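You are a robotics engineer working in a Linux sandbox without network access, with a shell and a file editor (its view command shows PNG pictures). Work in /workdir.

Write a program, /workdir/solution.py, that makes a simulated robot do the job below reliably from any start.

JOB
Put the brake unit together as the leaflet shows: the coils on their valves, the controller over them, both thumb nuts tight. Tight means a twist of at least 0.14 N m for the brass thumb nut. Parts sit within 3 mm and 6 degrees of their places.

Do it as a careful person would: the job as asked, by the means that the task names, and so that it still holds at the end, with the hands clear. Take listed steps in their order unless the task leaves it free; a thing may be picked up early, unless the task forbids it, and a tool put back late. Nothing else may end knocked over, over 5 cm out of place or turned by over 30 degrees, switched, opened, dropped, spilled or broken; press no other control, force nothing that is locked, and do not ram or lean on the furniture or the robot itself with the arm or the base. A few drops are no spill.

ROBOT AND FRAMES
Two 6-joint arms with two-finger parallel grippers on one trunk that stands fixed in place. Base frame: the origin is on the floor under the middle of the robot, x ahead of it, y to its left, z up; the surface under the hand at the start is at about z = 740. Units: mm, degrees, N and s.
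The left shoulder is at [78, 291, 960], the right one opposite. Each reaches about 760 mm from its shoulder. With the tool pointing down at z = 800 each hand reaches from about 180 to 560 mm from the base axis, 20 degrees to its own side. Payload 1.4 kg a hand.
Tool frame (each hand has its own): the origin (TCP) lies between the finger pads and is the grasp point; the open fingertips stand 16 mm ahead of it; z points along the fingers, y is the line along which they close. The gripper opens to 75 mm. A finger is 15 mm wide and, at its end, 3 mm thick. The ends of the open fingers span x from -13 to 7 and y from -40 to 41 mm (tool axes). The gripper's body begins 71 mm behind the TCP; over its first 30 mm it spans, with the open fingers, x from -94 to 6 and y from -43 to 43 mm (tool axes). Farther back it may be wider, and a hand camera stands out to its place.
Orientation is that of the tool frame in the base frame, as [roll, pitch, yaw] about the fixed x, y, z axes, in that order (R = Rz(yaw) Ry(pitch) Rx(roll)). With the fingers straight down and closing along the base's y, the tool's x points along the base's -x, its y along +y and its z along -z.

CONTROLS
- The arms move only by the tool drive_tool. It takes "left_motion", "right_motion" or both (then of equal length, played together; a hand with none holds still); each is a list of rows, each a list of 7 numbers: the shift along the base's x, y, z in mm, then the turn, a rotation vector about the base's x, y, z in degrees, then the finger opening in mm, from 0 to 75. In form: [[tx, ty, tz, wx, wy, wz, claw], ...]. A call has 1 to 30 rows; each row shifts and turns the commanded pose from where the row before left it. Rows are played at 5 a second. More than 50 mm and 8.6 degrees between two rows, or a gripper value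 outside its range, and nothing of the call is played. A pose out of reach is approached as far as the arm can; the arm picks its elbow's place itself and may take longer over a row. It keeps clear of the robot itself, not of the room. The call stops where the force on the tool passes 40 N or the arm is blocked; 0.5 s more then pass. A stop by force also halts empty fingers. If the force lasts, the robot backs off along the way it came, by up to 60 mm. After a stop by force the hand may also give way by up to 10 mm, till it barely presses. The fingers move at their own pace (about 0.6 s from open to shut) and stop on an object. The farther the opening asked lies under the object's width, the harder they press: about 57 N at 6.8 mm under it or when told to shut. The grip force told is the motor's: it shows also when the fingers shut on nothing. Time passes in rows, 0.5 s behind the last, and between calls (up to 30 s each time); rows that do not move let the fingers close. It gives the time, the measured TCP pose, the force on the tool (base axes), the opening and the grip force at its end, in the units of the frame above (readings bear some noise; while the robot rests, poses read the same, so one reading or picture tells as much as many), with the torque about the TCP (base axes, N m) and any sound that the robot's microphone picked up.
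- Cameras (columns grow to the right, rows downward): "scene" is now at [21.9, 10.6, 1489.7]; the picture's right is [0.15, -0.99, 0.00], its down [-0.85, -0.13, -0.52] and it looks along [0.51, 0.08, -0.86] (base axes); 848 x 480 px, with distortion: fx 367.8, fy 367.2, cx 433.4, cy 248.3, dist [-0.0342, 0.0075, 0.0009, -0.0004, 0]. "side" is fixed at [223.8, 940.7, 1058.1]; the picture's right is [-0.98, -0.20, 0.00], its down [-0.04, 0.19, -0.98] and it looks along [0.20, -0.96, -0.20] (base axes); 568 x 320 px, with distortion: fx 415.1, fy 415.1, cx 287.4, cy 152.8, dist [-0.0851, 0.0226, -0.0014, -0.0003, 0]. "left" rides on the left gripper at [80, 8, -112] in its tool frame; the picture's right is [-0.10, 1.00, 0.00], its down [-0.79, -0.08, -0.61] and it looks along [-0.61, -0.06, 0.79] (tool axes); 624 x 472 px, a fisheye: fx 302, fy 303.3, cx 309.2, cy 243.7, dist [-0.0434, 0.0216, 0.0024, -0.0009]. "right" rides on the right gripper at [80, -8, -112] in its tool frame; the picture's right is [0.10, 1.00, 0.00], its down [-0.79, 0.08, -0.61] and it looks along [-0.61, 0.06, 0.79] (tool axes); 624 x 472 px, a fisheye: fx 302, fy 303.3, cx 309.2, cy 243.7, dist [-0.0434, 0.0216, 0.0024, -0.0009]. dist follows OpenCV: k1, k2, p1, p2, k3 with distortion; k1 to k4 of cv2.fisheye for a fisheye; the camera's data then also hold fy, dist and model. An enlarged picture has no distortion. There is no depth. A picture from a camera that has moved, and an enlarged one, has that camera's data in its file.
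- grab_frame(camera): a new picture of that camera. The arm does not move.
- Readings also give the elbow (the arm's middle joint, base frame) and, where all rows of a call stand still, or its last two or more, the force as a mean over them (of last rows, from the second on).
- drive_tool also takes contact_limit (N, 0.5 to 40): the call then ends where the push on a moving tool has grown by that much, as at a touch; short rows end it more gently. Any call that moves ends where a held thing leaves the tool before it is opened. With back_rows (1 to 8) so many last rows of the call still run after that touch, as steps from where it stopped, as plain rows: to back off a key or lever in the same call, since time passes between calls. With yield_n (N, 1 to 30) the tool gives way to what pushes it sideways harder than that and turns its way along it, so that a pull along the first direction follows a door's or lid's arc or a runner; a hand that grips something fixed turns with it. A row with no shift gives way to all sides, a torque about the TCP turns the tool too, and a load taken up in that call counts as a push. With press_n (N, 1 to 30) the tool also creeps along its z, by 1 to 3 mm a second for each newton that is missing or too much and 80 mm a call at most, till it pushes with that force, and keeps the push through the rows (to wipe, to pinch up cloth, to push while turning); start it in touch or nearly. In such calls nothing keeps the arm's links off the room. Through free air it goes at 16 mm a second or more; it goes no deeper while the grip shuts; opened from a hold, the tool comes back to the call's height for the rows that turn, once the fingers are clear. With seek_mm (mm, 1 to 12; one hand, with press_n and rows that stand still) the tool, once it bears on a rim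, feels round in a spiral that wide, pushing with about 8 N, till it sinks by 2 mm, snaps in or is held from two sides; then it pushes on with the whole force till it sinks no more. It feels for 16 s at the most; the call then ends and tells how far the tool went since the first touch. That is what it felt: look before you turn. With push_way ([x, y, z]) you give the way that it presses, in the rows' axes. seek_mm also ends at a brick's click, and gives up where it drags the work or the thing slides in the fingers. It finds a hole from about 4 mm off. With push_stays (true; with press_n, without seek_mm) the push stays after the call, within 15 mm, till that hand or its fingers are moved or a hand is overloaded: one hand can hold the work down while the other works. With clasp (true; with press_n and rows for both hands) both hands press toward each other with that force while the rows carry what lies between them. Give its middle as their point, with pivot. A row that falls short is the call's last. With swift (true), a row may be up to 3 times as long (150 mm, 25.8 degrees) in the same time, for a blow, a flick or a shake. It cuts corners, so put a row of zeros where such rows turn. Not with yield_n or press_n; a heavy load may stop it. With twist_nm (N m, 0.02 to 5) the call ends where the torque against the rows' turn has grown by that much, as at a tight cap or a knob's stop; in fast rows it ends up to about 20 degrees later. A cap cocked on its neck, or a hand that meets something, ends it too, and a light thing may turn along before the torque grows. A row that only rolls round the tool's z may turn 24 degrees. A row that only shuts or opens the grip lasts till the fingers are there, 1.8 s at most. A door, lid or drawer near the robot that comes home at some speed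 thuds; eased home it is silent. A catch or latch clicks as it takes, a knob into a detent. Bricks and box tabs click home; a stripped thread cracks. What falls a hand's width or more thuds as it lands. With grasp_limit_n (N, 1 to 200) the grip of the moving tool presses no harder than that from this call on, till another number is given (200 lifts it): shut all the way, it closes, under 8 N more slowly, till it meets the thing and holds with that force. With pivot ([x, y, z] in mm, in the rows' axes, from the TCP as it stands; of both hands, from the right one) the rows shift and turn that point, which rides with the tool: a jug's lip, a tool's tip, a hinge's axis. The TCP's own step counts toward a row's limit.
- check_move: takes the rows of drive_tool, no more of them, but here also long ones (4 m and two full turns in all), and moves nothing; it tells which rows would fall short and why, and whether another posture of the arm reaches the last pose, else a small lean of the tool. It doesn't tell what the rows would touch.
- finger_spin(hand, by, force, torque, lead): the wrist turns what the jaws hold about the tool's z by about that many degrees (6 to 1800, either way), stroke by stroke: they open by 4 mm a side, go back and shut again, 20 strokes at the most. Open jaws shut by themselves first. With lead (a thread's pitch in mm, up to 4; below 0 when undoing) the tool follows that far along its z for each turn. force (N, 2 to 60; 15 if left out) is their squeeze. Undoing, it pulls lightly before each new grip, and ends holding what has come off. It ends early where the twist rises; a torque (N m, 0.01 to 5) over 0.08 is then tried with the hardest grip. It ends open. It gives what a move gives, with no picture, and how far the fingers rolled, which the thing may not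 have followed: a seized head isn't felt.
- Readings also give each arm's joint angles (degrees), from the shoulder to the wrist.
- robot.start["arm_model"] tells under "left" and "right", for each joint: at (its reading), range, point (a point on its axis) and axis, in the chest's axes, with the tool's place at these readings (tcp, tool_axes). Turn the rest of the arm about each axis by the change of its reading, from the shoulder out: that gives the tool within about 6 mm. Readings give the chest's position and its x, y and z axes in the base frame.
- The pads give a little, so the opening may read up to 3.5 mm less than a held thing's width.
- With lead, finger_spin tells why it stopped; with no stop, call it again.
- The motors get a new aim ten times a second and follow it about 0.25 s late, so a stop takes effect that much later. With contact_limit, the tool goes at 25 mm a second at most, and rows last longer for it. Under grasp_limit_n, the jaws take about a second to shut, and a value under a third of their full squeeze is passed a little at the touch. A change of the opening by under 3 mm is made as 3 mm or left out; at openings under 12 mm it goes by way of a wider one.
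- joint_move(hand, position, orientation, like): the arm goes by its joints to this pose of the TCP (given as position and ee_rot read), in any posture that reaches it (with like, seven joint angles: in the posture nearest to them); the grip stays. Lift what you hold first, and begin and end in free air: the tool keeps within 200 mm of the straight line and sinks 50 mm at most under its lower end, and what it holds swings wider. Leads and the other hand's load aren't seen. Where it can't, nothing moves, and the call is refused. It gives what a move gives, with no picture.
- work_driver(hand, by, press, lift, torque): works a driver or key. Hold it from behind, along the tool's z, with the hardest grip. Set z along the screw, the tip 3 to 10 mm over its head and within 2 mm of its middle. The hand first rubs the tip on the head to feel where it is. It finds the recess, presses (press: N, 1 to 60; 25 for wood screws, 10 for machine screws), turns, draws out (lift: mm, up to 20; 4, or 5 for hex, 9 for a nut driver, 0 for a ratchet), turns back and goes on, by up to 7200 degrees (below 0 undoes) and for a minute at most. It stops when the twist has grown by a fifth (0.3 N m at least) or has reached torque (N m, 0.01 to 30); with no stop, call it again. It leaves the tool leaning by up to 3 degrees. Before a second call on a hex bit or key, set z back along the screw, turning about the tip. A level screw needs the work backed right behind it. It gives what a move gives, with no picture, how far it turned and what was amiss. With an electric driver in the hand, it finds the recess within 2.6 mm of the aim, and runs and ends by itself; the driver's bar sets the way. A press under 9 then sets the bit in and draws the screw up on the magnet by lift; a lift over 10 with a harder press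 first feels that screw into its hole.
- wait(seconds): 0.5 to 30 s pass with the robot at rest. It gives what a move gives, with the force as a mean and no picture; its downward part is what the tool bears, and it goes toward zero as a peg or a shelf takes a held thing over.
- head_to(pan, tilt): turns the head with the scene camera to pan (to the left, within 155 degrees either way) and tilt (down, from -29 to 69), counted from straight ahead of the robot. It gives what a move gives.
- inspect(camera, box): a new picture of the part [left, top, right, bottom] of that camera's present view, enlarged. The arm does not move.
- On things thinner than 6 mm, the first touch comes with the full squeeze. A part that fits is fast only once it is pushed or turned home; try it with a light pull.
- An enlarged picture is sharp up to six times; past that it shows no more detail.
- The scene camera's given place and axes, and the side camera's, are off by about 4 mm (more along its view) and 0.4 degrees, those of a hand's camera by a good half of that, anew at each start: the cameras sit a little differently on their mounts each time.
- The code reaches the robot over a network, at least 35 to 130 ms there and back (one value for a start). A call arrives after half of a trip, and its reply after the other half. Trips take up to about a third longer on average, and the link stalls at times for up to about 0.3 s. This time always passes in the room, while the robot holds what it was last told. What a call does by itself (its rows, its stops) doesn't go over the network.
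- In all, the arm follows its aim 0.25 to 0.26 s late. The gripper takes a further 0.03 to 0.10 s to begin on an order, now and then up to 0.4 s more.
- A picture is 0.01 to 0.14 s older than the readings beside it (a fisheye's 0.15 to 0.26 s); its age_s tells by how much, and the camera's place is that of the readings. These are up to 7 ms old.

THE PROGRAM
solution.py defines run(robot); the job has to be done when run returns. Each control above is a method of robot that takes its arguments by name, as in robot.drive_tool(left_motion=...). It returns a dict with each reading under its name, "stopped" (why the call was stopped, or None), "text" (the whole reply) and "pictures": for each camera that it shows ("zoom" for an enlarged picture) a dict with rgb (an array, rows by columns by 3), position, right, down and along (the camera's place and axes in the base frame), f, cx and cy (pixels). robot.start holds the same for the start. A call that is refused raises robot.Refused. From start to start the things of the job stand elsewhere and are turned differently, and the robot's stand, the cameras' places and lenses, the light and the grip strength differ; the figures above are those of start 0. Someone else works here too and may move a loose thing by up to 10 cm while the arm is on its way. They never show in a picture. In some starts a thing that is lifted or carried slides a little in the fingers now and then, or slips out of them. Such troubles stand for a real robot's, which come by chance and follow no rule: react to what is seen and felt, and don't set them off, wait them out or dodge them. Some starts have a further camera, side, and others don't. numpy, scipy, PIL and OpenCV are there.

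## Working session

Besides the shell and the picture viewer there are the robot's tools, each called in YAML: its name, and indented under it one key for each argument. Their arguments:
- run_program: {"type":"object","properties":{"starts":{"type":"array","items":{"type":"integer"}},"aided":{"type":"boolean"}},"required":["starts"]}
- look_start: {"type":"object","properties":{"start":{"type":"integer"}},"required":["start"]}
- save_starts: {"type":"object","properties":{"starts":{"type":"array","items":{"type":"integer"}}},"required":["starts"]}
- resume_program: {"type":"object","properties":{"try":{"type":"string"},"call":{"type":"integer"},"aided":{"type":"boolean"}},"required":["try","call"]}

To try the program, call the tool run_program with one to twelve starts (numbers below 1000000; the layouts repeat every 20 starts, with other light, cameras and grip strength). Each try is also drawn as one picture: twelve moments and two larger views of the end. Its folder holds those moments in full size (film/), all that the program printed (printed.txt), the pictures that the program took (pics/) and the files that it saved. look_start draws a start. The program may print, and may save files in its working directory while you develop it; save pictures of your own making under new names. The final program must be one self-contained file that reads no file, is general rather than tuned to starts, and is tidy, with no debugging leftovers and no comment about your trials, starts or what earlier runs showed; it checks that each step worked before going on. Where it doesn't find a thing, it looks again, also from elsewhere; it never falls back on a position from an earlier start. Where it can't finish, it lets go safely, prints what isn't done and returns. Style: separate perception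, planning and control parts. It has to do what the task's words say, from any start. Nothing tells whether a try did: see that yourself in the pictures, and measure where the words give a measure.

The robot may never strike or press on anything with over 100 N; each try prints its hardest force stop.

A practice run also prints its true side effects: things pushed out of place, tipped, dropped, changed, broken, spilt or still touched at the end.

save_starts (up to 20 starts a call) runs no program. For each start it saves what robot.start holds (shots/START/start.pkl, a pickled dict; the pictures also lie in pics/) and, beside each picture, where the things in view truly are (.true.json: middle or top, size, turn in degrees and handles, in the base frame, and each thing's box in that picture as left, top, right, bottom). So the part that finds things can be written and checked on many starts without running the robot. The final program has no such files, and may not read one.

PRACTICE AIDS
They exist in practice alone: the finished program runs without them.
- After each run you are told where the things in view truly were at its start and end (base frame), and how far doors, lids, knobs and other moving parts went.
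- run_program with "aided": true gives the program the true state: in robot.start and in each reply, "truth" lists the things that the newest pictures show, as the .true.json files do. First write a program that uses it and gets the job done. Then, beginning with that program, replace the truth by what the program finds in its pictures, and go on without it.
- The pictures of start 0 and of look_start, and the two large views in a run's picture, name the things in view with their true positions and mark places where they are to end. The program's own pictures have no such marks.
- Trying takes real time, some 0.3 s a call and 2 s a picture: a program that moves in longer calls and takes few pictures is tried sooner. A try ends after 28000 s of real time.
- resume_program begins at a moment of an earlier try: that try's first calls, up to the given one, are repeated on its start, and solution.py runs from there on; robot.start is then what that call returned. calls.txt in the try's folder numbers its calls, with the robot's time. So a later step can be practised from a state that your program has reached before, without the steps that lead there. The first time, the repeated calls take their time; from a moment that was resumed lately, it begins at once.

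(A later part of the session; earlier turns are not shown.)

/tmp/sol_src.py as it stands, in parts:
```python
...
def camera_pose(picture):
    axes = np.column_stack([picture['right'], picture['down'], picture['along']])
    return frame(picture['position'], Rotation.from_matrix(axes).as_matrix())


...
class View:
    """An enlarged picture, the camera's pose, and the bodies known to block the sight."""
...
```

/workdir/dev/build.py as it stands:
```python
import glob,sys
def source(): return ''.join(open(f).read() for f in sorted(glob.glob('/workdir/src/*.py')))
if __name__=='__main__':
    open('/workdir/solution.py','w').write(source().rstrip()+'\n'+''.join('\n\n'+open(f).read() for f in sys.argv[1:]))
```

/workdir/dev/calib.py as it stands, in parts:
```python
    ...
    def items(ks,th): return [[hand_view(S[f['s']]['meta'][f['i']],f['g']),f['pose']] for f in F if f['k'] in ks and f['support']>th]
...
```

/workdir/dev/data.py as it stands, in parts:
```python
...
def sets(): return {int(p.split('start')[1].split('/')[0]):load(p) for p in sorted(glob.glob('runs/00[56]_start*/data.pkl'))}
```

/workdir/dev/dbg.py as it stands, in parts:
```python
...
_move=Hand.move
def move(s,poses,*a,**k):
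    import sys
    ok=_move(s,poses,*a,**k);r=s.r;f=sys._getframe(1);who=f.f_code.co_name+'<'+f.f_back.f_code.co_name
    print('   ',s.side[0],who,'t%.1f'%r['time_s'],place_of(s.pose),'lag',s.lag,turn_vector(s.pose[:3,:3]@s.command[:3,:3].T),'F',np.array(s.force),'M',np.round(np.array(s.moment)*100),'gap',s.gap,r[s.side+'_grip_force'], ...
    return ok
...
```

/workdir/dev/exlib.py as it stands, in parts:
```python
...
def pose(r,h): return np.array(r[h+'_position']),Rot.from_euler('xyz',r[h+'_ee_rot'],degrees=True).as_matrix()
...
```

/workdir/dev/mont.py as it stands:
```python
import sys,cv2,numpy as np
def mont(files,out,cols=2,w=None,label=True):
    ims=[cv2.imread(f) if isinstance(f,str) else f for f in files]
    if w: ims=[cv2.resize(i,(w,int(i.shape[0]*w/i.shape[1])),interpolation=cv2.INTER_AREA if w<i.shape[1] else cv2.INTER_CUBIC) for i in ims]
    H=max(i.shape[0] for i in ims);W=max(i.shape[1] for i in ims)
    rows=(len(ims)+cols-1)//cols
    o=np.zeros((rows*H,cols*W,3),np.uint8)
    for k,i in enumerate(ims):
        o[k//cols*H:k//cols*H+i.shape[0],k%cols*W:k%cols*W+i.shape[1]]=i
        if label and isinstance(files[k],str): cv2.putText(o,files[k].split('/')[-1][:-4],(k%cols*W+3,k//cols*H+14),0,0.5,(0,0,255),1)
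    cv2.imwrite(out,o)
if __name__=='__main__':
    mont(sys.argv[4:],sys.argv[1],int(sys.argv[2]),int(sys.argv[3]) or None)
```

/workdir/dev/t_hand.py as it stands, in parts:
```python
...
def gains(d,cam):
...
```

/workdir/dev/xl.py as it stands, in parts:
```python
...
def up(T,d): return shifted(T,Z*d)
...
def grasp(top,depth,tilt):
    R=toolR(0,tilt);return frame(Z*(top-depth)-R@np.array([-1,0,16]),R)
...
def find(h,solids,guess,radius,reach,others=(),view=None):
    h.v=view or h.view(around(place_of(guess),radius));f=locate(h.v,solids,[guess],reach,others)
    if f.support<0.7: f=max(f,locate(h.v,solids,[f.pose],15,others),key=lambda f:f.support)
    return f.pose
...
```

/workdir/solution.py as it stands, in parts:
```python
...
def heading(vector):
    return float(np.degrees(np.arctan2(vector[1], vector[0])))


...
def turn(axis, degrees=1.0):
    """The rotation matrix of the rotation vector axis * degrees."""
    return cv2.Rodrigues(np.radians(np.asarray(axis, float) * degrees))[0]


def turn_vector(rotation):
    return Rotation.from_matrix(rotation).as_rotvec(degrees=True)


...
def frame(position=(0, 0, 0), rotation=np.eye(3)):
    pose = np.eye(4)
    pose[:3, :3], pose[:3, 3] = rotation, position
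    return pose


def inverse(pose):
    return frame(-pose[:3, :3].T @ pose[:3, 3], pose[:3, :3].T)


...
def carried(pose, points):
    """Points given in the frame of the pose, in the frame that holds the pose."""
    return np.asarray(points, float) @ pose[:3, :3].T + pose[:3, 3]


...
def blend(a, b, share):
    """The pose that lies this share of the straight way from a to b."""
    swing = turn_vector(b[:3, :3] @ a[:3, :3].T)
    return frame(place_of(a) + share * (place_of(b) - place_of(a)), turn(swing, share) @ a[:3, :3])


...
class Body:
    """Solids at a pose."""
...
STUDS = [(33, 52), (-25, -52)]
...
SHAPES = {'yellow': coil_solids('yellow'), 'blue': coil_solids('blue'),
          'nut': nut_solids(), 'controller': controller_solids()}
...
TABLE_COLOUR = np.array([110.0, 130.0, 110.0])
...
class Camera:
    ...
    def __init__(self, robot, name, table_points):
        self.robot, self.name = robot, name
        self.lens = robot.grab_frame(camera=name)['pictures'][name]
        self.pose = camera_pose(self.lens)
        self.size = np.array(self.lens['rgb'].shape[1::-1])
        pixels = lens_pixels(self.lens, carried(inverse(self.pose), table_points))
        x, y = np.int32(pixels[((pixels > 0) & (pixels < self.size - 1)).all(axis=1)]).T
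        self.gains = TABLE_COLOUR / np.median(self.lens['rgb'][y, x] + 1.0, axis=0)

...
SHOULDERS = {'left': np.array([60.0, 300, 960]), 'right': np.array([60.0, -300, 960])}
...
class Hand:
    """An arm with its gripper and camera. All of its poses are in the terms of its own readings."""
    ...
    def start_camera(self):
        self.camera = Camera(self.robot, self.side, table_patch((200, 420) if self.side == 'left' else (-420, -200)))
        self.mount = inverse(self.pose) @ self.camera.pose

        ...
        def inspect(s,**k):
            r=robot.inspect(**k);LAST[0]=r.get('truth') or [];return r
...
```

resume_program:
  try: "014_start40"
  call: 447
  aided: true

```text
start 40: the program ran to its end; ended at 680 s after 116 calls; force stops 0; side effects: none; picture: runs/015_start40/film.png
truly, at the start (base frame, mm): yellow valve coil middle [650.0, 179.0, 751.0], turned 103.0 degrees; yellow valve coil middle [553.0, 387.0, 751.0], turned -135.0 degrees; yellow valve coil middle [382.0, 211.0, 751.0], turned -4.0 degrees; blue valve coil middle [367.0, 154.0, 751.0], turned -25.0 degrees; blue valve coil middle [510.0, 255.0, 759.0], turned -177.0 degrees; blue valve coil middle [450.0, 309.0, 759.0], turned 16.0 degrees; brake controller middle [591.0, -102.0, 772.0], turned 142.0 degrees; brass thumb nut middle [428.0, -208.0, 755.0], turned 53.0 degrees; brass thumb nut middle [322.0, -124.0, 747.0], turned 28.0 degrees; brake valve block middle [522.0, 60.0, 791.0], turned -90.0 degrees; short blue kit board middle [505.0, 60.0, 748.0], turned -90.0 degrees
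truly, at the end (base frame, mm): brake controller middle [496.0, 60.0, 818.0], turned -89.0 degrees; brass thumb nut middle [471.0, 8.0, 833.0], turned 106.0 degrees; brass thumb nut middle [322.0, -124.0, 747.0], turned 28.0 degrees
.3 -0.7] [-0.   0.4  0.3] F [-3.3 -4.1 -0.4] M [-3.  6. 12.] gap 23.9 11.5 
    r run<<module> t651.2 [457.2  23.  856.6] lag [-1.7  2.  -1. ] [-0.1  0.6 -0.2] F [-2.5 -3.8 -0.3] M [0. 6. 2.] gap 39.9 0.1 
  #35 controller r5 sup 0.85 col 2.2 doubt 0.13 d [-2.2  2.2 -0.3] rot [-0.  -0.   0.2] 0.3s
  #36 nut r4 sup 0.88 col 2.5 doubt 0.16 d [-0.8  0.1 -0. ] rot [-0.1  0.1 -0. ] 0.2s
REL [-0.8  0.1  0.5] in tool [-0.9  0.  14. ] [([471.0, 8.0, 833.0], 109.0, 0)]
    r run<<module> t655.4 [469.5   7.5 856.9] lag [-0.3  3.4  1.2] [-0.2 -0.3 -1.2] F [0.8 0.2 0.9] M [ 2. -2. -3.] gap 39.9 0.1 
    r run<<module> t657.6 [468.6   7.1 855.3] lag [-1.2  3.  -0.4] [-0.3  0.  -1. ] F [-2.  -1.   0.2] M [ 3. -4.  1.] gap 23.1 15.5 
    r run<<module> t660.8 [442.5  11.3 853.6] lag [0. 0. 0.] [0. 0. 0.] F [-0.2 -0.3  0. ] M [-5.  4.  3.] gap 0.3 0.1 NOT OK stopped in row 10 (right hand): the held thing left the tool; the commanded pose is now the measured one
    r run<<module> t662.0 [443.8  11.8 852.9] lag [ 1.3  0.5 -0.7] [ 0.3 -0.4 -0. ] F [0.7 1.4 1.4] M [-5.  1. -4.] gap 40.2 0.0 
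  #37 controller r5 sup 0.87 col 2.1 doubt 0.14 d [ 1.7 -4.3  1.3] rot [ 0.   0.2 -0.4] 0.2s
  #38 nut r4 sup 0.91 col 2.8 doubt 0.18 d [-1.  -0.1 -0. ] rot [-0.1  0.2 -0. ] 0.2s
REL [-1.  -0.1  0.6] in tool [-17.4   1.6  15.8] [([471.0, 8.0, 833.0], 106.0, 0)]
    r run<<module> t666.9 [473.1   5.4 858.5] lag [3.3 1.3 2.8] [ 0.7 -0.1 -0.6] F [-4.8 -1.9 -0.8] M [ 2. -2. -1.] gap 40.2 0.0 
    r run<<module> t669.2 [469.3   5.  856.7] lag [-0.5  0.9  1. ] [ 0.7  0.8 -0.2] F [3.1 1.8 2.7] M [-4.  8. -3.] gap 23.3 14.7 
    r run<<module> t672.3 [445.    9.9 853.6] lag [0. 0. 0.] [0. 0. 0.] F [-0.2  0.2  0.3] M [-3.  4. -1.] gap 0.0 0.0 NOT OK stopped in row 10 (right hand): the held thing left the tool; the commanded pose is now the measured one
    r run<<module> t673.5 [445.2  10.2 853.4] lag [ 0.2  0.3 -0.2] [ 0.  -0.1  0. ] F [1.2 1.6 0.8] M [-3.  6.  0.] gap 40.0 0.1 
  #39 controller r5 sup 0.87 col 2.0 doubt 0.16 d [ 0.8 -0.9 -0.8] rot [-0.1  0.  -0. ] 0.2s
  #40 nut r4 sup 0.90 col 2.7 doubt 0.19 d [-1.1 -0.   0.1] rot [0.1 0.1 0. ] 0.2s
REL [-1.1 -0.   0.7] in tool [-16.7   0.4  16.5] [([471.0, 8.0, 833.0], 106.0, 0)]
    r run<<module> t675.5 [446.3  10.5 900.3] lag [ 1.3  0.6 -3.3] [ 0.2 -0.3 -0.1] F [ 0.5 -0.4 -0.9] M [ 6. -1. -3.] gap 40.0 0.1 
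    r travel<run t679.7 [ 253.9 -400.7  980.3] lag [ 3.9 -0.7  0.3] [-0.6 -0.3 -0.4] F [ 1.8 -0.6  0.6] M [-2.  0. -3.] gap 40.0 0.0
```

```bash
cd /workdir && grep REL runs/015_start40/printed.txt | cut -c1-120; grep -v "#" runs/015_start40/printed.txt | tail -95 | head -60 | cut -c1-140
```

```text
REL [-0.3  0.1  3.3] in tool [18.8  7.  60.3] [([471.0, 8.0, 836.0], 115.0, 0)]
REL [-1.   0.4  3.3] in tool [ 4.8 -0.6 25. ] [([471.0, 8.0, 836.0], 115.0, 0)]
REL [-0.6  0.1  3.4] in tool [-0.9 -1.3 17.2] [([471.0, 8.0, 836.0], 115.0, 0)]
REL [-0.3 -0.5  3.5] in tool [10.6 -6.2 13.2] [([471.0, 8.0, 836.0], 117.0, 0)]
REL [-0.6  0.1  3.1] in tool [-1.7  0.5 13.7] [([471.0, 8.0, 836.0], 13.0, 0)]
REL [-0.7  0.   3. ] in tool [ 2.  -0.1 13.2] [([471.0, 8.0, 836.0], 13.0, 0)]
REL [-1.1  0.3  3.1] in tool [-3.2 -0.8 14.5] [([471.0, 8.0, 836.0], -81.0, 0)]
REL [-0.7  0.1  2.7] in tool [-1.9 -0.6 14.5] [([471.0, 8.0, 835.0], -172.0, 0)]
REL [-0.9  0.1  2.5] in tool [ 0.8 -1.4 15.9] [([471.0, 8.0, 835.0], 100.0, 0)]
REL [-0.8  0.1  2.2] in tool [-1.1 -1.8 16.2] [([471.0, 8.0, 835.0], 9.0, 0)]
REL [-1.1  0.3  2.1] in tool [-0.7 -1.1 15.5] [([471.0, 8.0, 835.0], -82.0, 0)]
REL [-0.7  0.2  1.7] in tool [-1.3  0.1 14.9] [([471.0, 8.0, 834.0], -169.0, 0)]
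REL [-0.9  0.1  1.5] in tool [ 0.3 -1.6 15.4] [([471.0, 8.0, 834.0], 99.0, 0)]
REL [-0.9  0.1  1.3] in tool [-1.6 -0.4 15.1] [([471.0, 8.0, 834.0], 10.0, 0)]
REL [-1.   0.1  1.1] in tool [-0.3 -1.7 15.8] [([471.0, 8.0, 834.0], -81.0, 0)]
REL [-0.6  0.1  0.6] in tool [ 0.5 -0.7 15.3] [([471.0, 8.0, 833.0], -170.0, 0)]
REL [-0.8  0.1  0.4] in tool [-6.3 -2.1 16.7] [([471.0, 8.0, 833.0], 122.0, 0)]
REL [-0.8  0.1  0.5] in tool [-0.9  0.  14. ] [([471.0, 8.0, 833.0], 109.0, 0)]
REL [-1.  -0.1  0.6] in tool [-17.4   1.6  15.8] [([471.0, 8.0, 833.0], 106.0, 0)]
REL [-1.1 -0.   0.7] in tool [-16.7   0.4  16.5] [([471.0, 8.0, 833.0], 106.0, 0)]
    l travel<setup t492.1 [248.8 460.8 980.3] lag [-1.2  0.8  0.3] [-0.   0.2  0.4] F [0.7 0.3 1. ] M [-4.  2.  1.] gap 29.2 0.2 
    r travel<setup t493.4 [ 250.  -400.1  980. ] lag [ 0.  -0.1  0. ] [ 0.   0.1 -0.2] F [ 1.6 -1.   1.1] M [1. 0. 4.] gap 34.8 0.0 
    r travel<run t498.9 [460.9  15.5 909.5] lag [-1.1  5.8  3.4] [ 0.2  0.3 -0.5] F [-4.1 -3.2 -1. ] M [4. 0. 6.] gap 39.9 0.1 
REL [-0.3  0.1  3.3] in tool [18.8  7.  60.3] [([471.0, 8.0, 836.0], 115.0, 0)]
    r run<<module> t501.2 [458.6  23.6 872.8] lag [-2.8  2.  -1.6] [ 0.1  0.9 -0.6] F [-0.6 -1.5 -1.4] M [3. 1. 4.] gap 39.9 0.1 
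REL [-1.   0.4  3.3] in tool [ 4.8 -0.6 25. ] [([471.0, 8.0, 836.0], 115.0, 0)]
    r run<<module> t503.1 [456.8  24.6 862.6] lag [-1.6  1.4  1.6] [ 0.   0.9 -0.4] F [1.5 1.4 0.8] M [-2.  4.  4.] gap 39.9 0.0 
REL [-0.6  0.1  3.4] in tool [-0.9 -1.3 17.2] [([471.0, 8.0, 836.0], 115.0, 0)]
    r run<<module> t507.4 [462.5  16.1 861.8] lag [-1.9  2.4  1.2] [-0.1 -0.1 -1.2] F [-5.3 -3.5 -0.4] M [-4.  0. -6.] gap 39.9 0.0 
REL [-0.3 -0.5  3.5] in tool [10.6 -6.2 13.2] [([471.0, 8.0, 836.0], 117.0, 0)]
    r correct<settle t509.1 [467.5   7.8 859.2] lag [-1.6  2.7  0.9] [-0.1 -0.1 -1.2] F [-6.5 -1.8  0.1] M [-3. -3. -6.] gap 39.9 0.1 
    r correct<settle t510.1 [469.2   5.6 859.6] lag [-0.9  2.8  1.7] [-0.3 -0.1 -1.2] F [-2.5 -1.4  0.1] M [ 0. -3. -6.] gap 39.9 0.1 
    r run<<module> t512.3 [469.    6.3 858.3] lag [-1.1  3.5  0.4] [-0.3 -0.2 -0.8] F [4.5 2.9 2.8] M [-1.  4.  1.] gap 23.7 13.2 
    r run<<module> t515.8 [457.5  22.9 860.2] lag [ 0.1 -0.2 -0.3] [-0.4  0.1 -0.7] F [-2.  -5.3 -1.9] M [5. 0. 6.] gap 23.4 12.3 
    r run<<module> t517.0 [456.8  23.  859.2] lag [-0.6 -0.1 -1.3] [-0.5  0.1 -0.6] F [2.9 1.6 1.2] M [-9.  3.  1.] gap 40.4 0.0 
REL [-0.6  0.1  3.1] in tool [-1.7  0.5 13.7] [([471.0, 8.0, 836.0], 13.0, 0)]
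    r run<<module> t521.3 [469.1   8.1 857.9] lag [ 0.3  3.4 -0.3] [-0.2  0.1 -1.1] F [0.8 1.1 1. ] M [-3. -1. -3.] gap 40.4 0.1 
REL [-0.7  0.   3. ] in tool [ 2.  -0.1 13.2] [([471.0, 8.0, 836.0], 13.0, 0)]
    r correct<settle t523.1 [470.2   5.1 857.2] lag [ 1.   3.4 -1.2] [-0.3  0.2 -1.1] F [ 1.5  1.6 -0.1] M [-4. -1. -5.] gap 40.4 0.1 
    r correct<settle t524.0 [467.8   2.9 856.6] lag [-1.   1.9 -2.5] [-0.7  0.6 -1.1] F [ 4.9  2.7 -0.5] M [-3.  3. -3.] gap 40.4 0.0 
    r run<<module> t526.2 [468.4   3.4 857.7] lag [-0.4  2.4 -1.4] [-0.5  0.2 -0.7] F [-2.9 -1.8 -0.3] M [-1. -5.  1.] gap 23.7 7.2 
    r run<<module> t529.8 [455.1  23.4 859. ] lag [-1.9  0.2 -1.5] [-0.3  0.7 -0.4] F [-3.3 -5.  -2.7] M [ 6. -3.  5.] gap 23.5 6.6 
    r run<<module> t531.0 [455.1  24.8 859.3] lag [-1.9  1.6 -1.2] [-0.2  0.6 -0.5] F [-2.  -2.6 -1.5] M [0. 4. 1.] gap 39.5 0.1 
REL [-1.1  0.3  3.1] in tool [-3.2 -0.8 14.5] [([471.0, 8.0, 836.0], -81.0, 0)]
    r run<<module> t535.2 [468.7   6.  858.7] lag [-0.9  1.9  0.5] [-0.4 -0.1 -1.2] F [-4.3 -2.9 -1. ] M [-1. -5.  0.] gap 39.5 0.1 
    r run<<module> t537.2 [468.2   5.9 856.9] lag [-1.4  1.8 -1.3] [-0.3  0.  -0.9] F [-1.7 -1.6  0.1] M [ 3. -8.  1.] gap 24.1 12.5 
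    r run<<module> t540.6 [456.6  23.2 859.3] lag [-0.4 -0.1 -1.3] [-0.2  0.3 -0.4] F [-1.4 -4.6 -4.3] M [8. 0. 3.] gap 23.4 9.1 
    r run<<module> t541.7 [456.4  24.1 859.4] lag [-0.6  0.8 -1.2] [ 0.   0.3 -0.7] F [-0.2 -1.1  0.2] M [ 0. -4.  1.] gap 40.4 0.0 
REL [-0.7  0.1  2.7] in tool [-1.9 -0.6 14.5] [([471.0, 8.0, 835.0], -172.0, 0)]
    r run<<module> t545.9 [469.    7.1 860. ] lag [-0.7  3.   2.2] [-0.4 -0.1 -1.1] F [-4.5 -3.6 -0.2] M [-1. -1. -3.] gap 40.4 0.0 
    r run<<module> t548.1 [468.5   7.  859.4] lag [-1.2  2.9  1.6] [-0.5  0.  -1. ] F [2.1 0.3 1.5] M [ 1.  1. -3.] gap 24.3 10.7 
    r run<<module> t551.5 [457.3  22.8 859.9] lag [ 0.3 -0.4 -0.2] [-0.2 -0.1 -0.4] F [-2.2 -3.9 -0.6] M [-1.  3.  3.] gap 23.5 6.4 
    r run<<module> t552.7 [457.9  24.3 861. ] lag [0.9 1.1 0.9] [-0.  -0.  -0.6] F [-2.9 -2.8  0.1] M [-3.  0.  4.] gap 39.5 0.0 
REL [-0.9  0.1  2.5] in tool [ 0.8 -1.4 15.9] [([471.0, 8.0, 835.0], 100.0, 0)]
    r run<<module> t556.9 [468.8   6.6 858.4] lag [-0.9  2.5  0.8] [-0.1  0.  -1.1] F [-4.1 -2.3 -0.7] M [-1. -1. -2.] gap 39.5 0.0 
    r run<<module> t558.9 [469.    4.9 856.6] lag [-0.7  0.8 -1. ] [-0.5  0.2 -0.9] F [-4.9 -1.7  0.1] M [ 2. -7. -2.] gap 23.8 11.5 
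    r run<<module> t562.3 [456.3  23.3 858.4] lag [-0.6  0.1 -0.8] [-0.1  0.5 -0.3] F [-3.  -4.6 -4.3] M [ 8. -4.  1.] gap 23.5 10.1 
    r run<<module> t563.5 [456.4  25.2 860.4] lag [-0.5  2.   1.2] [ 0.2  0.3 -0.5] F [ 0.7 -0.3  1. ] M [-3. -3. -1.] gap 39.5 0.1 
REL [-0.8  0.1  2.2] in tool [-1.1 -1.8 16.2] [([471.0, 8.0, 835.0], 9.0, 0)]
    r run<<module> t567.7 [469.2   6.2 858.7] lag [-0.5  2.1  1.3] [-0.3 -0.1 -0.9] F [-2.2 -0.2 -0.5] M [ 2. -6. -5.] gap 39.5 0.0 
    r run<<module> t569.7 [468.4   5.6 857. ] lag [-1.3  1.5 -0.4] [-0.4  0.1 -1. ] F [ 1.1 -0.3  0.5] M [ 0. -3.  3.] gap 24.1 11.9 
    r run<<module> t573.1 [456.   23.4 858.3] lag [-1.   0.1 -0.9] [-0.4  0.4 -0.6] F [-3.1 -5.6 -4.4] M [10. -5.  7.] gap 23.4 9.1 
    r run<<module> t574.2 [456.7  24.7 859.8] lag [-0.3  1.4  0.6] [-0.2  0.2 -0.4] F [-2.2 -3.3 -0.2] M [-1. -1. -1.] gap 40.4 0.1 
REL [-1.1  0.3  2.1] in tool [-0.7 -1.1 15.5] [([471.0, 8.0, 835.0], -82.0, 0)]
    r run<<module> t578.5 [469.2   6.  858.6] lag [-0.5  1.9  1.3] [-0.2 -0.1 -1.2] F [-5.4 -3.6 -0.8] M [ 2. -5. -6.] gap 40.4 0.0 
    r run<<module> t580.5 [467.9   5.6 858.9] lag [-1.8  1.5  1.6] [-0.5 -0.1 -1. ] F [3.8 1.1 3.5] M [-4.  3.  0.] gap 23.5 6.3 
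    r run<<module> t583.9 [456.9  23.1 858.9] lag [-0.2 -0.2 -0.2] [-0.4  0.2 -0.6] F [-3.1 -5.2 -1.1] M [-4.  4. 10.] gap 23.5 6.2 
    r run<<module> t585.2 [456.2  23.6 858.7] lag [-0.9  0.3 -0.4] [-0.5  0.1 -0.4] F [2.5 0.5 0.7] M [-8.  0. -3.] gap 39.5 0.0 
REL [-0.7  0.2  1.7] in tool [-1.3  0.1 14.9] [([471.0, 8.0, 834.0], -169.0, 0)]
    r run<<module> t589.5 [469.1   7.1 857.2] lag [-0.6  3.   0.3] [-0.2  0.  -1.1] F [-3.5 -1.2 -0.2] M [ 0. -2. -5.] gap 39.5 0.1 
    r run<<module> t591.4 [468.7   7.2 857. ] lag [-1.   3.1  0.1] [-0.2  0.  -0.9] F [2.1 1.7 0.7] M [-2.  0. -6.] gap 24.1 14.1 
    r run<<module> t594.8 [458.   23.3 858.4] lag [ 1.3 -0.1 -0.5] [-0.4 -0.1 -0.6] F [-2.  -5.4 -2.9] M [12. -3.  6.] gap 23.3 10.6 
    r run<<module> t596.0 [457.8  24.8 859.5] lag [1.1 1.4 0.6] [-0.2 -0.  -0.5] F [-2.8 -3.4 -0.1] M [-1. -3.  2.] gap 40.3 0.1 
REL [-0.9  0.1  1.5] in tool [ 0.3 -1.6 15.4] [([471.0, 8.0, 834.0], 99.0, 0)]
    r run<<module> t600.2 [469.7   6.7 859. ] lag [-0.   2.6  2.3] [-0.1 -0.3 -1.3] F [-4.7 -1.1 -0.3] M [-1. -6.  0.] gap 40.3 0.1 
    r run<<module> t602.2 [468.5   5.9 857.9] lag [-1.2  1.8  1.2] [-0.5  0.1 -0.8] F [1.8 1.  2.3] M [-4.  5. -1.] gap 24.1 9.9 
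    r run<<module> t605.5 [456.9  23.2 858.1] lag [-0.1 -0.2 -0.3] [-0.4  0.2 -0.4] F [-2.1 -4.6  0. ] M [2. 1. 4.] gap 23.5 6.5 
    r run<<module> t606.7 [456.4  24.2 858.4] lag [-0.6  0.8 -0. ] [-0.4  0.2 -0.3] F [ 0.9  0.2 -0.4] M [-5.  0.  1.] gap 39.5 0.1 
REL [-0.9  0.1  1.3] in tool [-1.6 -0.4 15.1] [([471.0, 8.0, 834.0], 10.0, 0)]
    r run<<module> t610.9 [470.2   7.3 857. ] lag [0.5 3.2 0.5] [-0.1  0.  -1.2] F [-2.  -0.5  0.9] M [-1. -4. -4.] gap 39.5 0.0 
```

```bash
cd /workdir && grep -v "#" runs/015_start40/printed.txt | tail -28 | head -18 | cut -c1-140; grep -n drive runs/015_start40/calls.txt | tail -18 | head -12
```

```text
REL [-1.   0.1  1.1] in tool [-0.3 -1.7 15.8] [([471.0, 8.0, 834.0], -81.0, 0)]
    r run<<module> t621.6 [470.1   7.2 857.8] lag [0.4 3.1 1.6] [-0.3  0.  -1. ] F [-5.2 -2.6  0. ] M [ 1. -2. -4.] gap 40.4 0.0 
    r run<<module> t623.8 [468.8   7.1 857. ] lag [-0.9  3.   0.8] [-0.4  0.2 -0.8] F [1.4 0.5 1.5] M [-3.  2. -3.] gap 24.3 10.8 
    r run<<module> t627.2 [457.7  23.1 857.3] lag [ 0.8 -0.3 -0.6] [-0.3  0.1 -0.2] F [-2.6 -5.  -0.8] M [-8.  0.  2.] gap 23.3 10.5 
    r run<<module> t628.4 [458.   24.1 858.6] lag [1.1 0.7 0.7] [ 0.   0.1 -0.5] F [-2.4 -3.2  0. ] M [ 0. -3. -1.] gap 40.3 0.1 
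REL [-0.6  0.1  0.6] in tool [ 0.5 -0.7 15.3] [([471.0, 8.0, 833.0], -170.0, 0)]
    r run<<module> t632.7 [470.4   7.4 856.5] lag [0.6 3.3 0.7] [-0.1 -0.3 -1.2] F [-4.  -2.4 -1. ] M [-2. -1. -5.] gap 40.3 0.0 
    r run<<module> t634.8 [468.7   6.6 855.8] lag [-1.1  2.5  0. ] [-0.2  0.4 -0.9] F [-4.8 -2.8 -0.6] M [ 5. -8.  3.] gap 24.1 8.9 
    r run<<module> t639.0 [450.4  22.4 855.5] lag [-6.5 -1.2 -2. ] [-0.6  1.9 -0.2] F [1.1 3.5 2.2] M [-8. -3. -5.] gap 18.9 8.9 
    r run<<module> t640.2 [453.9  24.4 856.9] lag [-3.   0.8 -0.6] [-0.2  0.9 -0.3] F [-3.1 -1.3 -1. ] M [-2.  8.  4.] gap 39.5 0.1 
REL [-0.8  0.1  0.4] in tool [-6.3 -2.1 16.7] [([471.0, 8.0, 833.0], 122.0, 0)]
    r run<<module> t644.4 [468.7   7.  857. ] lag [-1.1  2.9  1.4] [-0.3 -0.3 -1.1] F [-4.1 -3.5 -0.7] M [2. 0. 0.] gap 39.5 0.0 
    r run<<module> t646.4 [468.6   7.1 854.7] lag [-1.2  3.  -0.9] [-0.4 -0.1 -0.9] F [1.6 0.8 0.2] M [ 1. -2.  1.] gap 25.0 7.8 
    r run<<module> t649.8 [457.2  22.3 856.9] lag [-1.7  1.3 -0.7] [-0.   0.4  0.3] F [-3.3 -4.1 -0.4] M [-3.  6. 12.] gap 23.9 11.5 
    r run<<module> t651.2 [457.2  23.  856.6] lag [-1.7  2.  -1. ] [-0.1  0.6 -0.2] F [-2.5 -3.8 -0.3] M [0. 6. 2.] gap 39.9 0.1 
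REL [-0.8  0.1  0.5] in tool [-0.9  0.  14. ] [([471.0, 8.0, 833.0], 109.0, 0)]
    r run<<module> t655.4 [469.5   7.5 856.9] lag [-0.3  3.4  1.2] [-0.2 -0.3 -1.2] F [0.8 0.2 0.9] M [ 2. -2. -3.] gap 39.9 0.1 
    r run<<module> t657.6 [468.6   7.1 855.3] lag [-1.2  3.  -0.4] [-0.3  0.  -1. ] F [-2.  -1.   0.2] M [ 3. -4.  1.] gap 23.1 15.5 
537:537 632.7 s drive_tool
538:538 634.8 s drive_tool
539:539 639.0 s drive_tool
540:540 640.2 s drive_tool
543:543 644.4 s drive_tool
544:544 646.4 s drive_tool
545:545 649.8 s drive_tool
546:546 651.2 s drive_tool
549:549 655.4 s drive_tool
550:550 657.6 s drive_tool
551:551 660.8 s drive_tool
552:552 662.0 s drive_tool
```

```bash
cd /workdir && cat > dev/ex8.py <<'E'
SAVE=False
def run(robot):
    h=Hand(robot,'right');h.start_camera()
    C=frame((494.5,60,826));k='nut';tilt=25;x,y=STUDS[1];G=grasp(7,8,tilt)
    yaw=heading(carried(C,[x,y,0])-SHOULDERS['right']);half=50;z=0.5
    def seat(a,z=0): return frame((x,y,7+z),turn(Z,yaw+a))
    def rel(c,reach=5): return find(h,SHAPES['controller'],c,90,reach,[Body(SHAPES[k],c@seat(0,z))])
    def yawt(): return [(t['centre'],t['yaw']) for t in robot.inspect(camera='right',box=[250,150,400,300])['truth'] if 'nut' in t['name'] and t['centre'][2]>800]
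    a=b=rel(h.pose@inverse(seat(half,z)@G),10)
    def at(s): return blend(a,b,s)@seat(half-2*half*s,z)@G
    h.move([at(j/13) for j in range(14)],42,rest=1);b=rel(b,10)
    for i in range(3):
        h.move([at(1-j/13) for j in range(14)],rest=1)
        h.move([],0,grasp_limit_n=200)
        for j in range(1,21):
            ok=_move(h,[at(j/20)],rest=3);r=h.r
            print('%3d'%(j*5),yawt(),'F',np.array(r.get('right_mean force')),'M',r['right_moment'],'lag',h.lag,turn_vector(h.pose[:3,:3]@h.command[:3,:3].T),h.gap,r['right_grip_force'],{k:v for k,v in r.items() if 'sound' in k or 'heard' in k} or '',r['stopped'] or '')
            if not ok:break
        print(r['text'])
        h.move([],42,rest=2)
        if not ok: break
    h.move([up(h.command,50)])
E
python3 dev/build.py dev/dbg.py dev/xl.py dev/ex8.py; python3 - <<'E'
s=open('/workdir/solution.py').read()
s=s.replace("self.gains = TABLE_COLOUR / np.median(self.lens['rgb'][y, x] + 1.0, axis=0)","self.gains = np.ones(3)")
open('/workdir/solution.py','w').write(s)
E
```

```text
(no output)
```

resume_program:
  try: "015_start40"
  call: 537
  aided: true

```text
start 40: the program ran to its end; ended at 688 s after 61 calls; force stops 0; side effects: none; picture: runs/016_start40/film.png
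truly, at the start (base frame, mm): yellow valve coil middle [650.0, 179.0, 751.0], turned 103.0 degrees; yellow valve coil middle [553.0, 387.0, 751.0], turned -135.0 degrees; yellow valve coil middle [382.0, 211.0, 751.0], turned -4.0 degrees; blue valve coil middle [367.0, 154.0, 751.0], turned -25.0 degrees; blue valve coil middle [510.0, 255.0, 759.0], turned -177.0 degrees; blue valve coil middle [450.0, 309.0, 759.0], turned 16.0 degrees; brake controller middle [591.0, -102.0, 772.0], turned 142.0 degrees; brass thumb nut middle [428.0, -208.0, 755.0], turned 53.0 degrees; brass thumb nut middle [322.0, -124.0, 747.0], turned 28.0 degrees; brake valve block middle [522.0, 60.0, 791.0], turned -90.0 degrees; short blue kit board middle [505.0, 60.0, 748.0], turned -90.0 degrees
truly, at the end (base frame, mm): brake controller middle [496.0, 61.0, 818.0], turned -90.0 degrees; brass thumb nut middle [470.0, 9.0, 833.0], turned 106.0 degrees; brass thumb nut middle [322.0, -124.0, 747.0], turned 28.0 degrees; brake valve block middle [522.0, 60.0, 791.0], turned -90.0 degrees; short blue kit board middle [505.0, 60.0, 748.0], turned -90.0 degrees; brake unit leaflet middle [793.0, -55.0, 873.0], turned -89.0 degrees
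 turn about the tool's z of: [60.0, -170.0]
chest position: [-0.1, 0.1, 960.0]
chest axes: [[1.0, 0.0, 0.0], [0.0, 1.0, 0.0], [0.0, 0.0, 1.0]]
head pan, tilt: [0.1, 58.0]
    r run<<module> t673.0 [455.4  22.2 856.2] lag [-2.1 -1.  -1.2] [0.5 0.4 1.1] F [ 2.1  1.6 -0.7] M [-4.  2.  3.] gap 41.7 0.0 
    r run<<module> t676.6 [468.9   5.  855.6] lag [-0.4  0.4  0.2] [-0.2  0.1  0. ] F [-5.5 -3.6 -1.2] M [-2. -1. -5.] gap 41.7 0.1 
    r run<<module> t677.8 [468.9   4.3 854.6] lag [-0.4 -0.3 -0.8] [-0.4  0.1  0.3] F [-1.8  0.5 -1. ] M [  5. -19.  -7.] gap 22.8 57.2 
  5 [([471.0, 8.0, 833.0], 106.0)] F [ 1.1 -0.4  1.1] M [0.0, -0.1, 0.26] lag [-0.7  0.  -1.1] [-0.   0.2  2.2] 22.8 57.2  
 10 [([471.0, 8.0, 833.0], 106.0)] F [4.  1.2 3.3] M [0.08, -0.1, 0.46] lag [-0.6  0.1 -0.9] [-0.1  0.   3.5] 22.8 57.3  
 15 [([471.0, 8.0, 833.0], 106.0)] F [3.9 0.6 3.4] M [0.06, -0.03, 0.57] lag [-0.9  0.1 -0.8] [-0.4 -0.2  4.1] 22.9 57.4  
 20 [([471.0, 8.0, 833.0], 106.0)] F [3.6 1.1 3.6] M [-0.07, 0.03, 0.54] lag [-1.3 -1.1 -0.4] [-0.3  0.   3.7] 23.1 57.4  
 25 [([470.0, 9.0, 833.0], 106.0)] F [-1.  -3.2  3.8] M [-0.05, 0.04, 0.02] lag [0. 0. 0.] [0. 0. 0.] 0.0 43.4  stopped in row 4 (right hand): the held thing left the tool; the commanded pose is now the measured one
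time_s: 685.2
left_position: [249.1, 460.9, 980.3]
left_ee_rot: [180.0, -0.1, -179.6]
left_contact_force: [2.0, 0.2, 0.2]
left_mean force: [-0.47, -0.24, -0.1]
left_moment: [0.03, 0.01, 0.0]
left_finger_gap: 29.2
left_grip_force: 0.1
left_joint angles: [-34.7, 2.5, 0.0, 102.0, 75.6, 90.0, -34.3]
left_elbow: [86.0, 317.9, 1224.1]
right_position: [453.9, -4.4, 853.0]
right_ee_rot: [-178.5, 23.9, -117.0]
right_contact_force: [-0.2, -0.1, -0.1]
right_mean force: [-1.01, -3.22, 3.76]
right_moment: [-0.05, 0.04, 0.02]
right_finger_gap: 0.0
right_grip_force: 43.4
right_joint angles: [35.9, 41.5, 0.0, 77.5, 38.8, 80.7, -24.9]
right_elbow: [218.0, -185.8, 1157.9]
right joints allow a turn about the tool's z of: [150.0, -90.0]
chest position: [-0.1, 0.1, 960.0]
chest axes: [[1.0, 0.0, 0.0], [0.0, 1.0, 0.0], [0.0, 0.0, 1.0]]
head pan, tilt: [0.1, 58.0]
stopped in row 4 (right hand): the held thing left the tool; the commanded pose is now the measured one
    r run<<module> t686.8 [456.5  -2.2 853.9] lag [2.6 2.2 0.9] [ 0.4 -0.5 -0. ] F [-3.3 -1.8  0.2] M [ 4. -1.  3.] gap 41.7 0.2 
    r run<<module> t688.2 [457.6  -3.9 901.5] lag [ 3.7  0.5 -1.5] [ 0.2 -0.3 -0.2] F [-0.4  0.  -1. ] M [ 5. -4.  0.] gap 41.7 0.1
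```

```bash
cd /workdir && cut -c1-150 runs/016_start40/printed.txt | head -75
```

```text
  #1 controller r10 sup 0.82 col 0.8 doubt 0.13 d [-2.2 -2.1 -1.3] rot [0.1 0.3 1.2] 0.6s
    r run<<module> t637.0 [461.8  13.6 854.1] lag [-0.5 -0.4 -1. ] [0.6 0.1 0.7] F [0.9 0.2 0.1] M [-2.  1. -1.] gap 40.3 0.0 
  #2 controller r10 sup 0.85 col 1.8 doubt 0.13 d [-4.5  9.4  3.4] rot [ 0.7 -1.   0. ] 0.4s
    r run<<module> t641.1 [469.4   3.9 856.1] lag [ 0.1 -0.7  0.7] [-0.1  0.1  0.2] F [0.3 0.6 1.2] M [-2. -1. -4.] gap 40.3 0.0 
    r run<<module> t642.3 [468.7   3.4 854.7] lag [-0.6 -1.2 -0.7] [-0.1  0.1  0.2] F [2.9 2.6 1.7] M [-11.   0.  -3.] gap 23.0 57.1 
  5 [([471.0, 8.0, 833.0], -172.0)] F [4.4 2.5 3.2] M [-0.1, 0.06, 0.05] lag [-1.6 -0.4 -0.9] [-0.2  0.6  1.1] 22.9 56.8  
 10 [([471.0, 8.0, 833.0], -177.0)] F [-0.3 -0.5  1.1] M [0.0, -0.03, 0.07] lag [-2.2 -0.5 -0.9] [-0.   0.6  0.9] 22.9 57.2  
 15 [([471.0, 8.0, 833.0], 178.0)] F [3.  1.7 2.3] M [-0.08, 0.13, 0.05] lag [-2.4 -0.3 -0.3] [-0.2  0.7  0.9] 22.9 56.9  
 20 [([471.0, 8.0, 833.0], 173.0)] F [3.2 1.5 3.6] M [0.01, 0.08, 0.04] lag [-3.  -0.3 -0.5] [-0.2  0.8  0.8] 22.8 57.3  
 25 [([471.0, 8.0, 833.0], 169.0)] F [-2.6 -2.   1.5] M [0.07, -0.25, 0.04] lag [-2.5 -1.  -0.4] [0.  0.8 0.9] 22.8 57.2  
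 30 [([471.0, 8.0, 833.0], 164.0)] F [3.3 1.8 3.3] M [-0.04, 0.14, 0.07] lag [-3.  -1.   0.2] [-0.2  0.9  0.9] 22.8 57.1  
 35 [([471.0, 8.0, 833.0], 159.0)] F [2.8 1.6 3.9] M [-0.04, 0.03, 0.04] lag [-3.2 -0.9  0.2] [-0.1  0.9  1.1] 22.8 57.6  
 40 [([471.0, 8.0, 833.0], 154.0)] F [ 0.3 -0.1  3.9] M [0.0, -0.04, 0.0] lag [-3.  -1.1 -0. ] [-0.2  1.1  1.1] 22.8 56.7  
 45 [([471.0, 8.0, 833.0], 149.0)] F [1.9 1.6 5.1] M [-0.07, 0.04, 0.05] lag [-3.4 -1.1 -0.1] [-0.   1.1  1. ] 22.8 57.1  
 50 [([471.0, 8.0, 833.0], 145.0)] F [0.8 0.8 5.8] M [-0.01, -0.11, 0.05] lag [-3.1 -1.5 -0.2] [-0.1  1.2  1.3] 22.8 56.7  
 55 [([471.0, 8.0, 833.0], 139.0)] F [1.5 0.7 2.7] M [-0.01, 0.03, 0.06] lag [-3.5 -1.4  0.3] [0.  1.2 1. ] 22.8 56.8  
 60 [([471.0, 8.0, 833.0], 135.0)] F [-3.8 -3.2  1. ] M [0.05, 0.0, 0.01] lag [-3.1 -1.2  0.2] [0.1 1.1 1.1] 22.8 57.1  
 65 [([471.0, 8.0, 833.0], 130.0)] F [-0.8 -1.   2.8] M [0.01, 0.11, 0.1] lag [-3.2 -1.4 -0. ] [0.1 1.2 1.6] 22.8 56.8  
 70 [([471.0, 8.0, 833.0], 126.0)] F [-1.9 -1.3  3. ] M [-0.01, 0.03, 0.13] lag [-3.  -1.8 -0.1] [0.1 1.  1.6] 22.8 57.1  
 75 [([471.0, 8.0, 833.0], 122.0)] F [-4.1 -3.9 -0. ] M [0.02, -0.07, 0.11] lag [-2.9 -1.6  0.1] [-0.   1.1  1.9] 22.6 56.5  
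 80 [([471.0, 8.0, 833.0], 117.0)] F [-4.6 -4.2  0.3] M [0.0, -0.04, 0.16] lag [-2.9 -1.7 -0.3] [-0.1  1.2  2. ] 22.8 57.3  
 85 [([471.0, 8.0, 833.0], 113.0)] F [-0.9 -0.9  0.8] M [-0.11, 0.1, 0.21] lag [-2.7 -1.5 -0.3] [-0.2  1.   2.1] 22.8 57.0  
 90 [([471.0, 8.0, 833.0], 109.0)] F [-3.3 -3.5  0.4] M [0.01, 0.04, 0.2] lag [-2.7 -1.3 -0.7] [0.1 0.8 2.2] 22.8 56.8  
 95 [([471.0, 8.0, 833.0], 106.0)] F [-4.2 -4.8 -0.7] M [0.06, -0.04, 0.31] lag [-2.7 -1.1 -0.8] [-0.   0.6  2.5] 22.8 57.2  
100 [([471.0, 8.0, 833.0], 106.0)] F [-3.2 -4.4 -0.7] M [-0.03, 0.05, 0.38] lag [-2.8 -1.3 -1.2] [-0.3  0.6  3. ] 22.8 57.1  
time_s: 671.8
left_position: [249.2, 460.9, 980.3]
left_ee_rot: [-180.0, -0.1, -179.7]
left_contact_force: [-0.3, 0.5, 0.2]
left_mean force: [-0.1, -0.15, -0.08]
left_moment: [-0.01, 0.03, 0.02]
left_finger_gap: 29.2
left_grip_force: 0.1
left_joint angles: [-34.6, 2.5, 0.0, 102.0, 75.6, 90.0, -34.3]
left_elbow: [86.0, 317.9, 1224.1]
right_position: [454.7, 21.9, 856.2]
right_ee_rot: [177.8, 28.1, 168.7]
right_contact_force: [-2.8, -4.4, -0.2]
right_mean force: [-3.25, -4.44, -0.67]
right_moment: [-0.03, 0.05, 0.38]
right_finger_gap: 22.8
right_grip_force: 57.1
right_joint angles: [42.4, 45.5, 0.0, 69.9, 45.2, 110.9, 49.5]
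right_elbow: [213.9, -160.0, 1144.9]
right joints allow a turn about the tool's z of: [60.0, -170.0]
chest position: [-0.1, 0.1, 960.0]
chest axes: [[1.0, 0.0, 0.0], [0.0, 1.0, 0.0], [0.0, 0.0, 1.0]]
head pan, tilt: [0.1, 58.0]
    r run<<module> t673.0 [455.4  22.2 856.2] lag [-2.1 -1.  -1.2] [0.5 0.4 1.1] F [ 2.1  1.6 -0.7] M [-4.  2.  3.] gap 41.7 0.0 
    r run<<module> t676.6 [468.9   5.  855.6] lag [-0.4  0.4  0.2] [-0.2  0.1  0. ] F [-5.5 -3.6 -1.2] M [-2. -1. -5.] gap 41.7 0.1 
    r run<<module> t677.8 [468.9   4.3 854.6] lag [-0.4 -0.3 -0.8] [-0.4  0.1  0.3] F [-1.8  0.5 -1. ] M [  5. -19.  -7.] gap 22.8 57.2 
  5 [([471.0, 8.0, 833.0], 106.0)] F [ 1.1 -0.4  1.1] M [0.0, -0.1, 0.26] lag [-0.7  0.  -1.1] [-0.   0.2  2.2] 22.8 57.2  
 10 [([471.0, 8.0, 833.0], 106.0)] F [4.  1.2 3.3] M [0.08, -0.1, 0.46] lag [-0.6  0.1 -0.9] [-0.1  0.   3.5] 22.8 57.3  
 15 [([471.0, 8.0, 833.0], 106.0)] F [3.9 0.6 3.4] M [0.06, -0.03, 0.57] lag [-0.9  0.1 -0.8] [-0.4 -0.2  4.1] 22.9 57.4  
 20 [([471.0, 8.0, 833.0], 106.0)] F [3.6 1.1 3.6] M [-0.07, 0.03, 0.54] lag [-1.3 -1.1 -0.4] [-0.3  0.   3.7] 23.1 57.4  
 25 [([470.0, 9.0, 833.0], 106.0)] F [-1.  -3.2  3.8] M [-0.05, 0.04, 0.02] lag [0. 0. 0.] [0. 0. 0.] 0.0 43.4  stopped in row 4 (right hand): the hel
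time_s: 685.2
left_position: [249.1, 460.9, 980.3]
left_ee_rot: [180.0, -0.1, -179.6]
left_contact_force: [2.0, 0.2, 0.2]
left_mean force: [-0.47, -0.24, -0.1]
left_moment: [0.03, 0.01, 0.0]
left_finger_gap: 29.2
left_grip_force: 0.1
left_joint angles: [-34.7, 2.5, 0.0, 102.0, 75.6, 90.0, -34.3]
left_elbow: [86.0, 317.9, 1224.1]
right_position: [453.9, -4.4, 853.0]
right_ee_rot: [-178.5, 23.9, -117.0]
right_contact_force: [-0.2, -0.1, -0.1]
right_mean force: [-1.01, -3.22, 3.76]
right_moment: [-0.05, 0.04, 0.02]
right_finger_gap: 0.0
right_grip_force: 43.4
right_joint angles: [35.9, 41.5, 0.0, 77.5, 38.8, 80.7, -24.9]
right_elbow: [218.0, -185.8, 1157.9]
```

```bash
cd /workdir
cat > /tmp/t.py <<'E'
import sys; sys.path.insert(0,'/workdir/dev')
from s import *; from data import sets; from t_hand import gains
ims=[]
for s,d in sets().items():
    if s not in (26,35,22): continue
    g=gains(d,'scene')
    for m in d['meta']:
        if m['tag']=='tile' and len(ims)%8 in(0,2,4,6):
            v=View(m['pic'],camera_pose(m['pic']),g);e=v.evidence
            a=np.clip(v.rgb,0,255).astype(np.uint8)[:,:,::-1]
            warm=np.max([e[k] for k in('yellow','brass','brass side')],0)
            b=np.stack([e['blue']>1,warm>1,e['copper']>1],-1).astype(np.uint8)*255;b[e['black']>1]=90
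            ims+=[a,b]
ims=[ims[i] for i in (2,3,4,5,6,7,10,11,12,13,14,15,16,17,20,21)]
mont([cv2.resize(i,(480,273),interpolation=cv2.INTER_AREA) for i in ims],'view/a.png',4)
E
python3 /tmp/t.py
```

```text
(no output)
```

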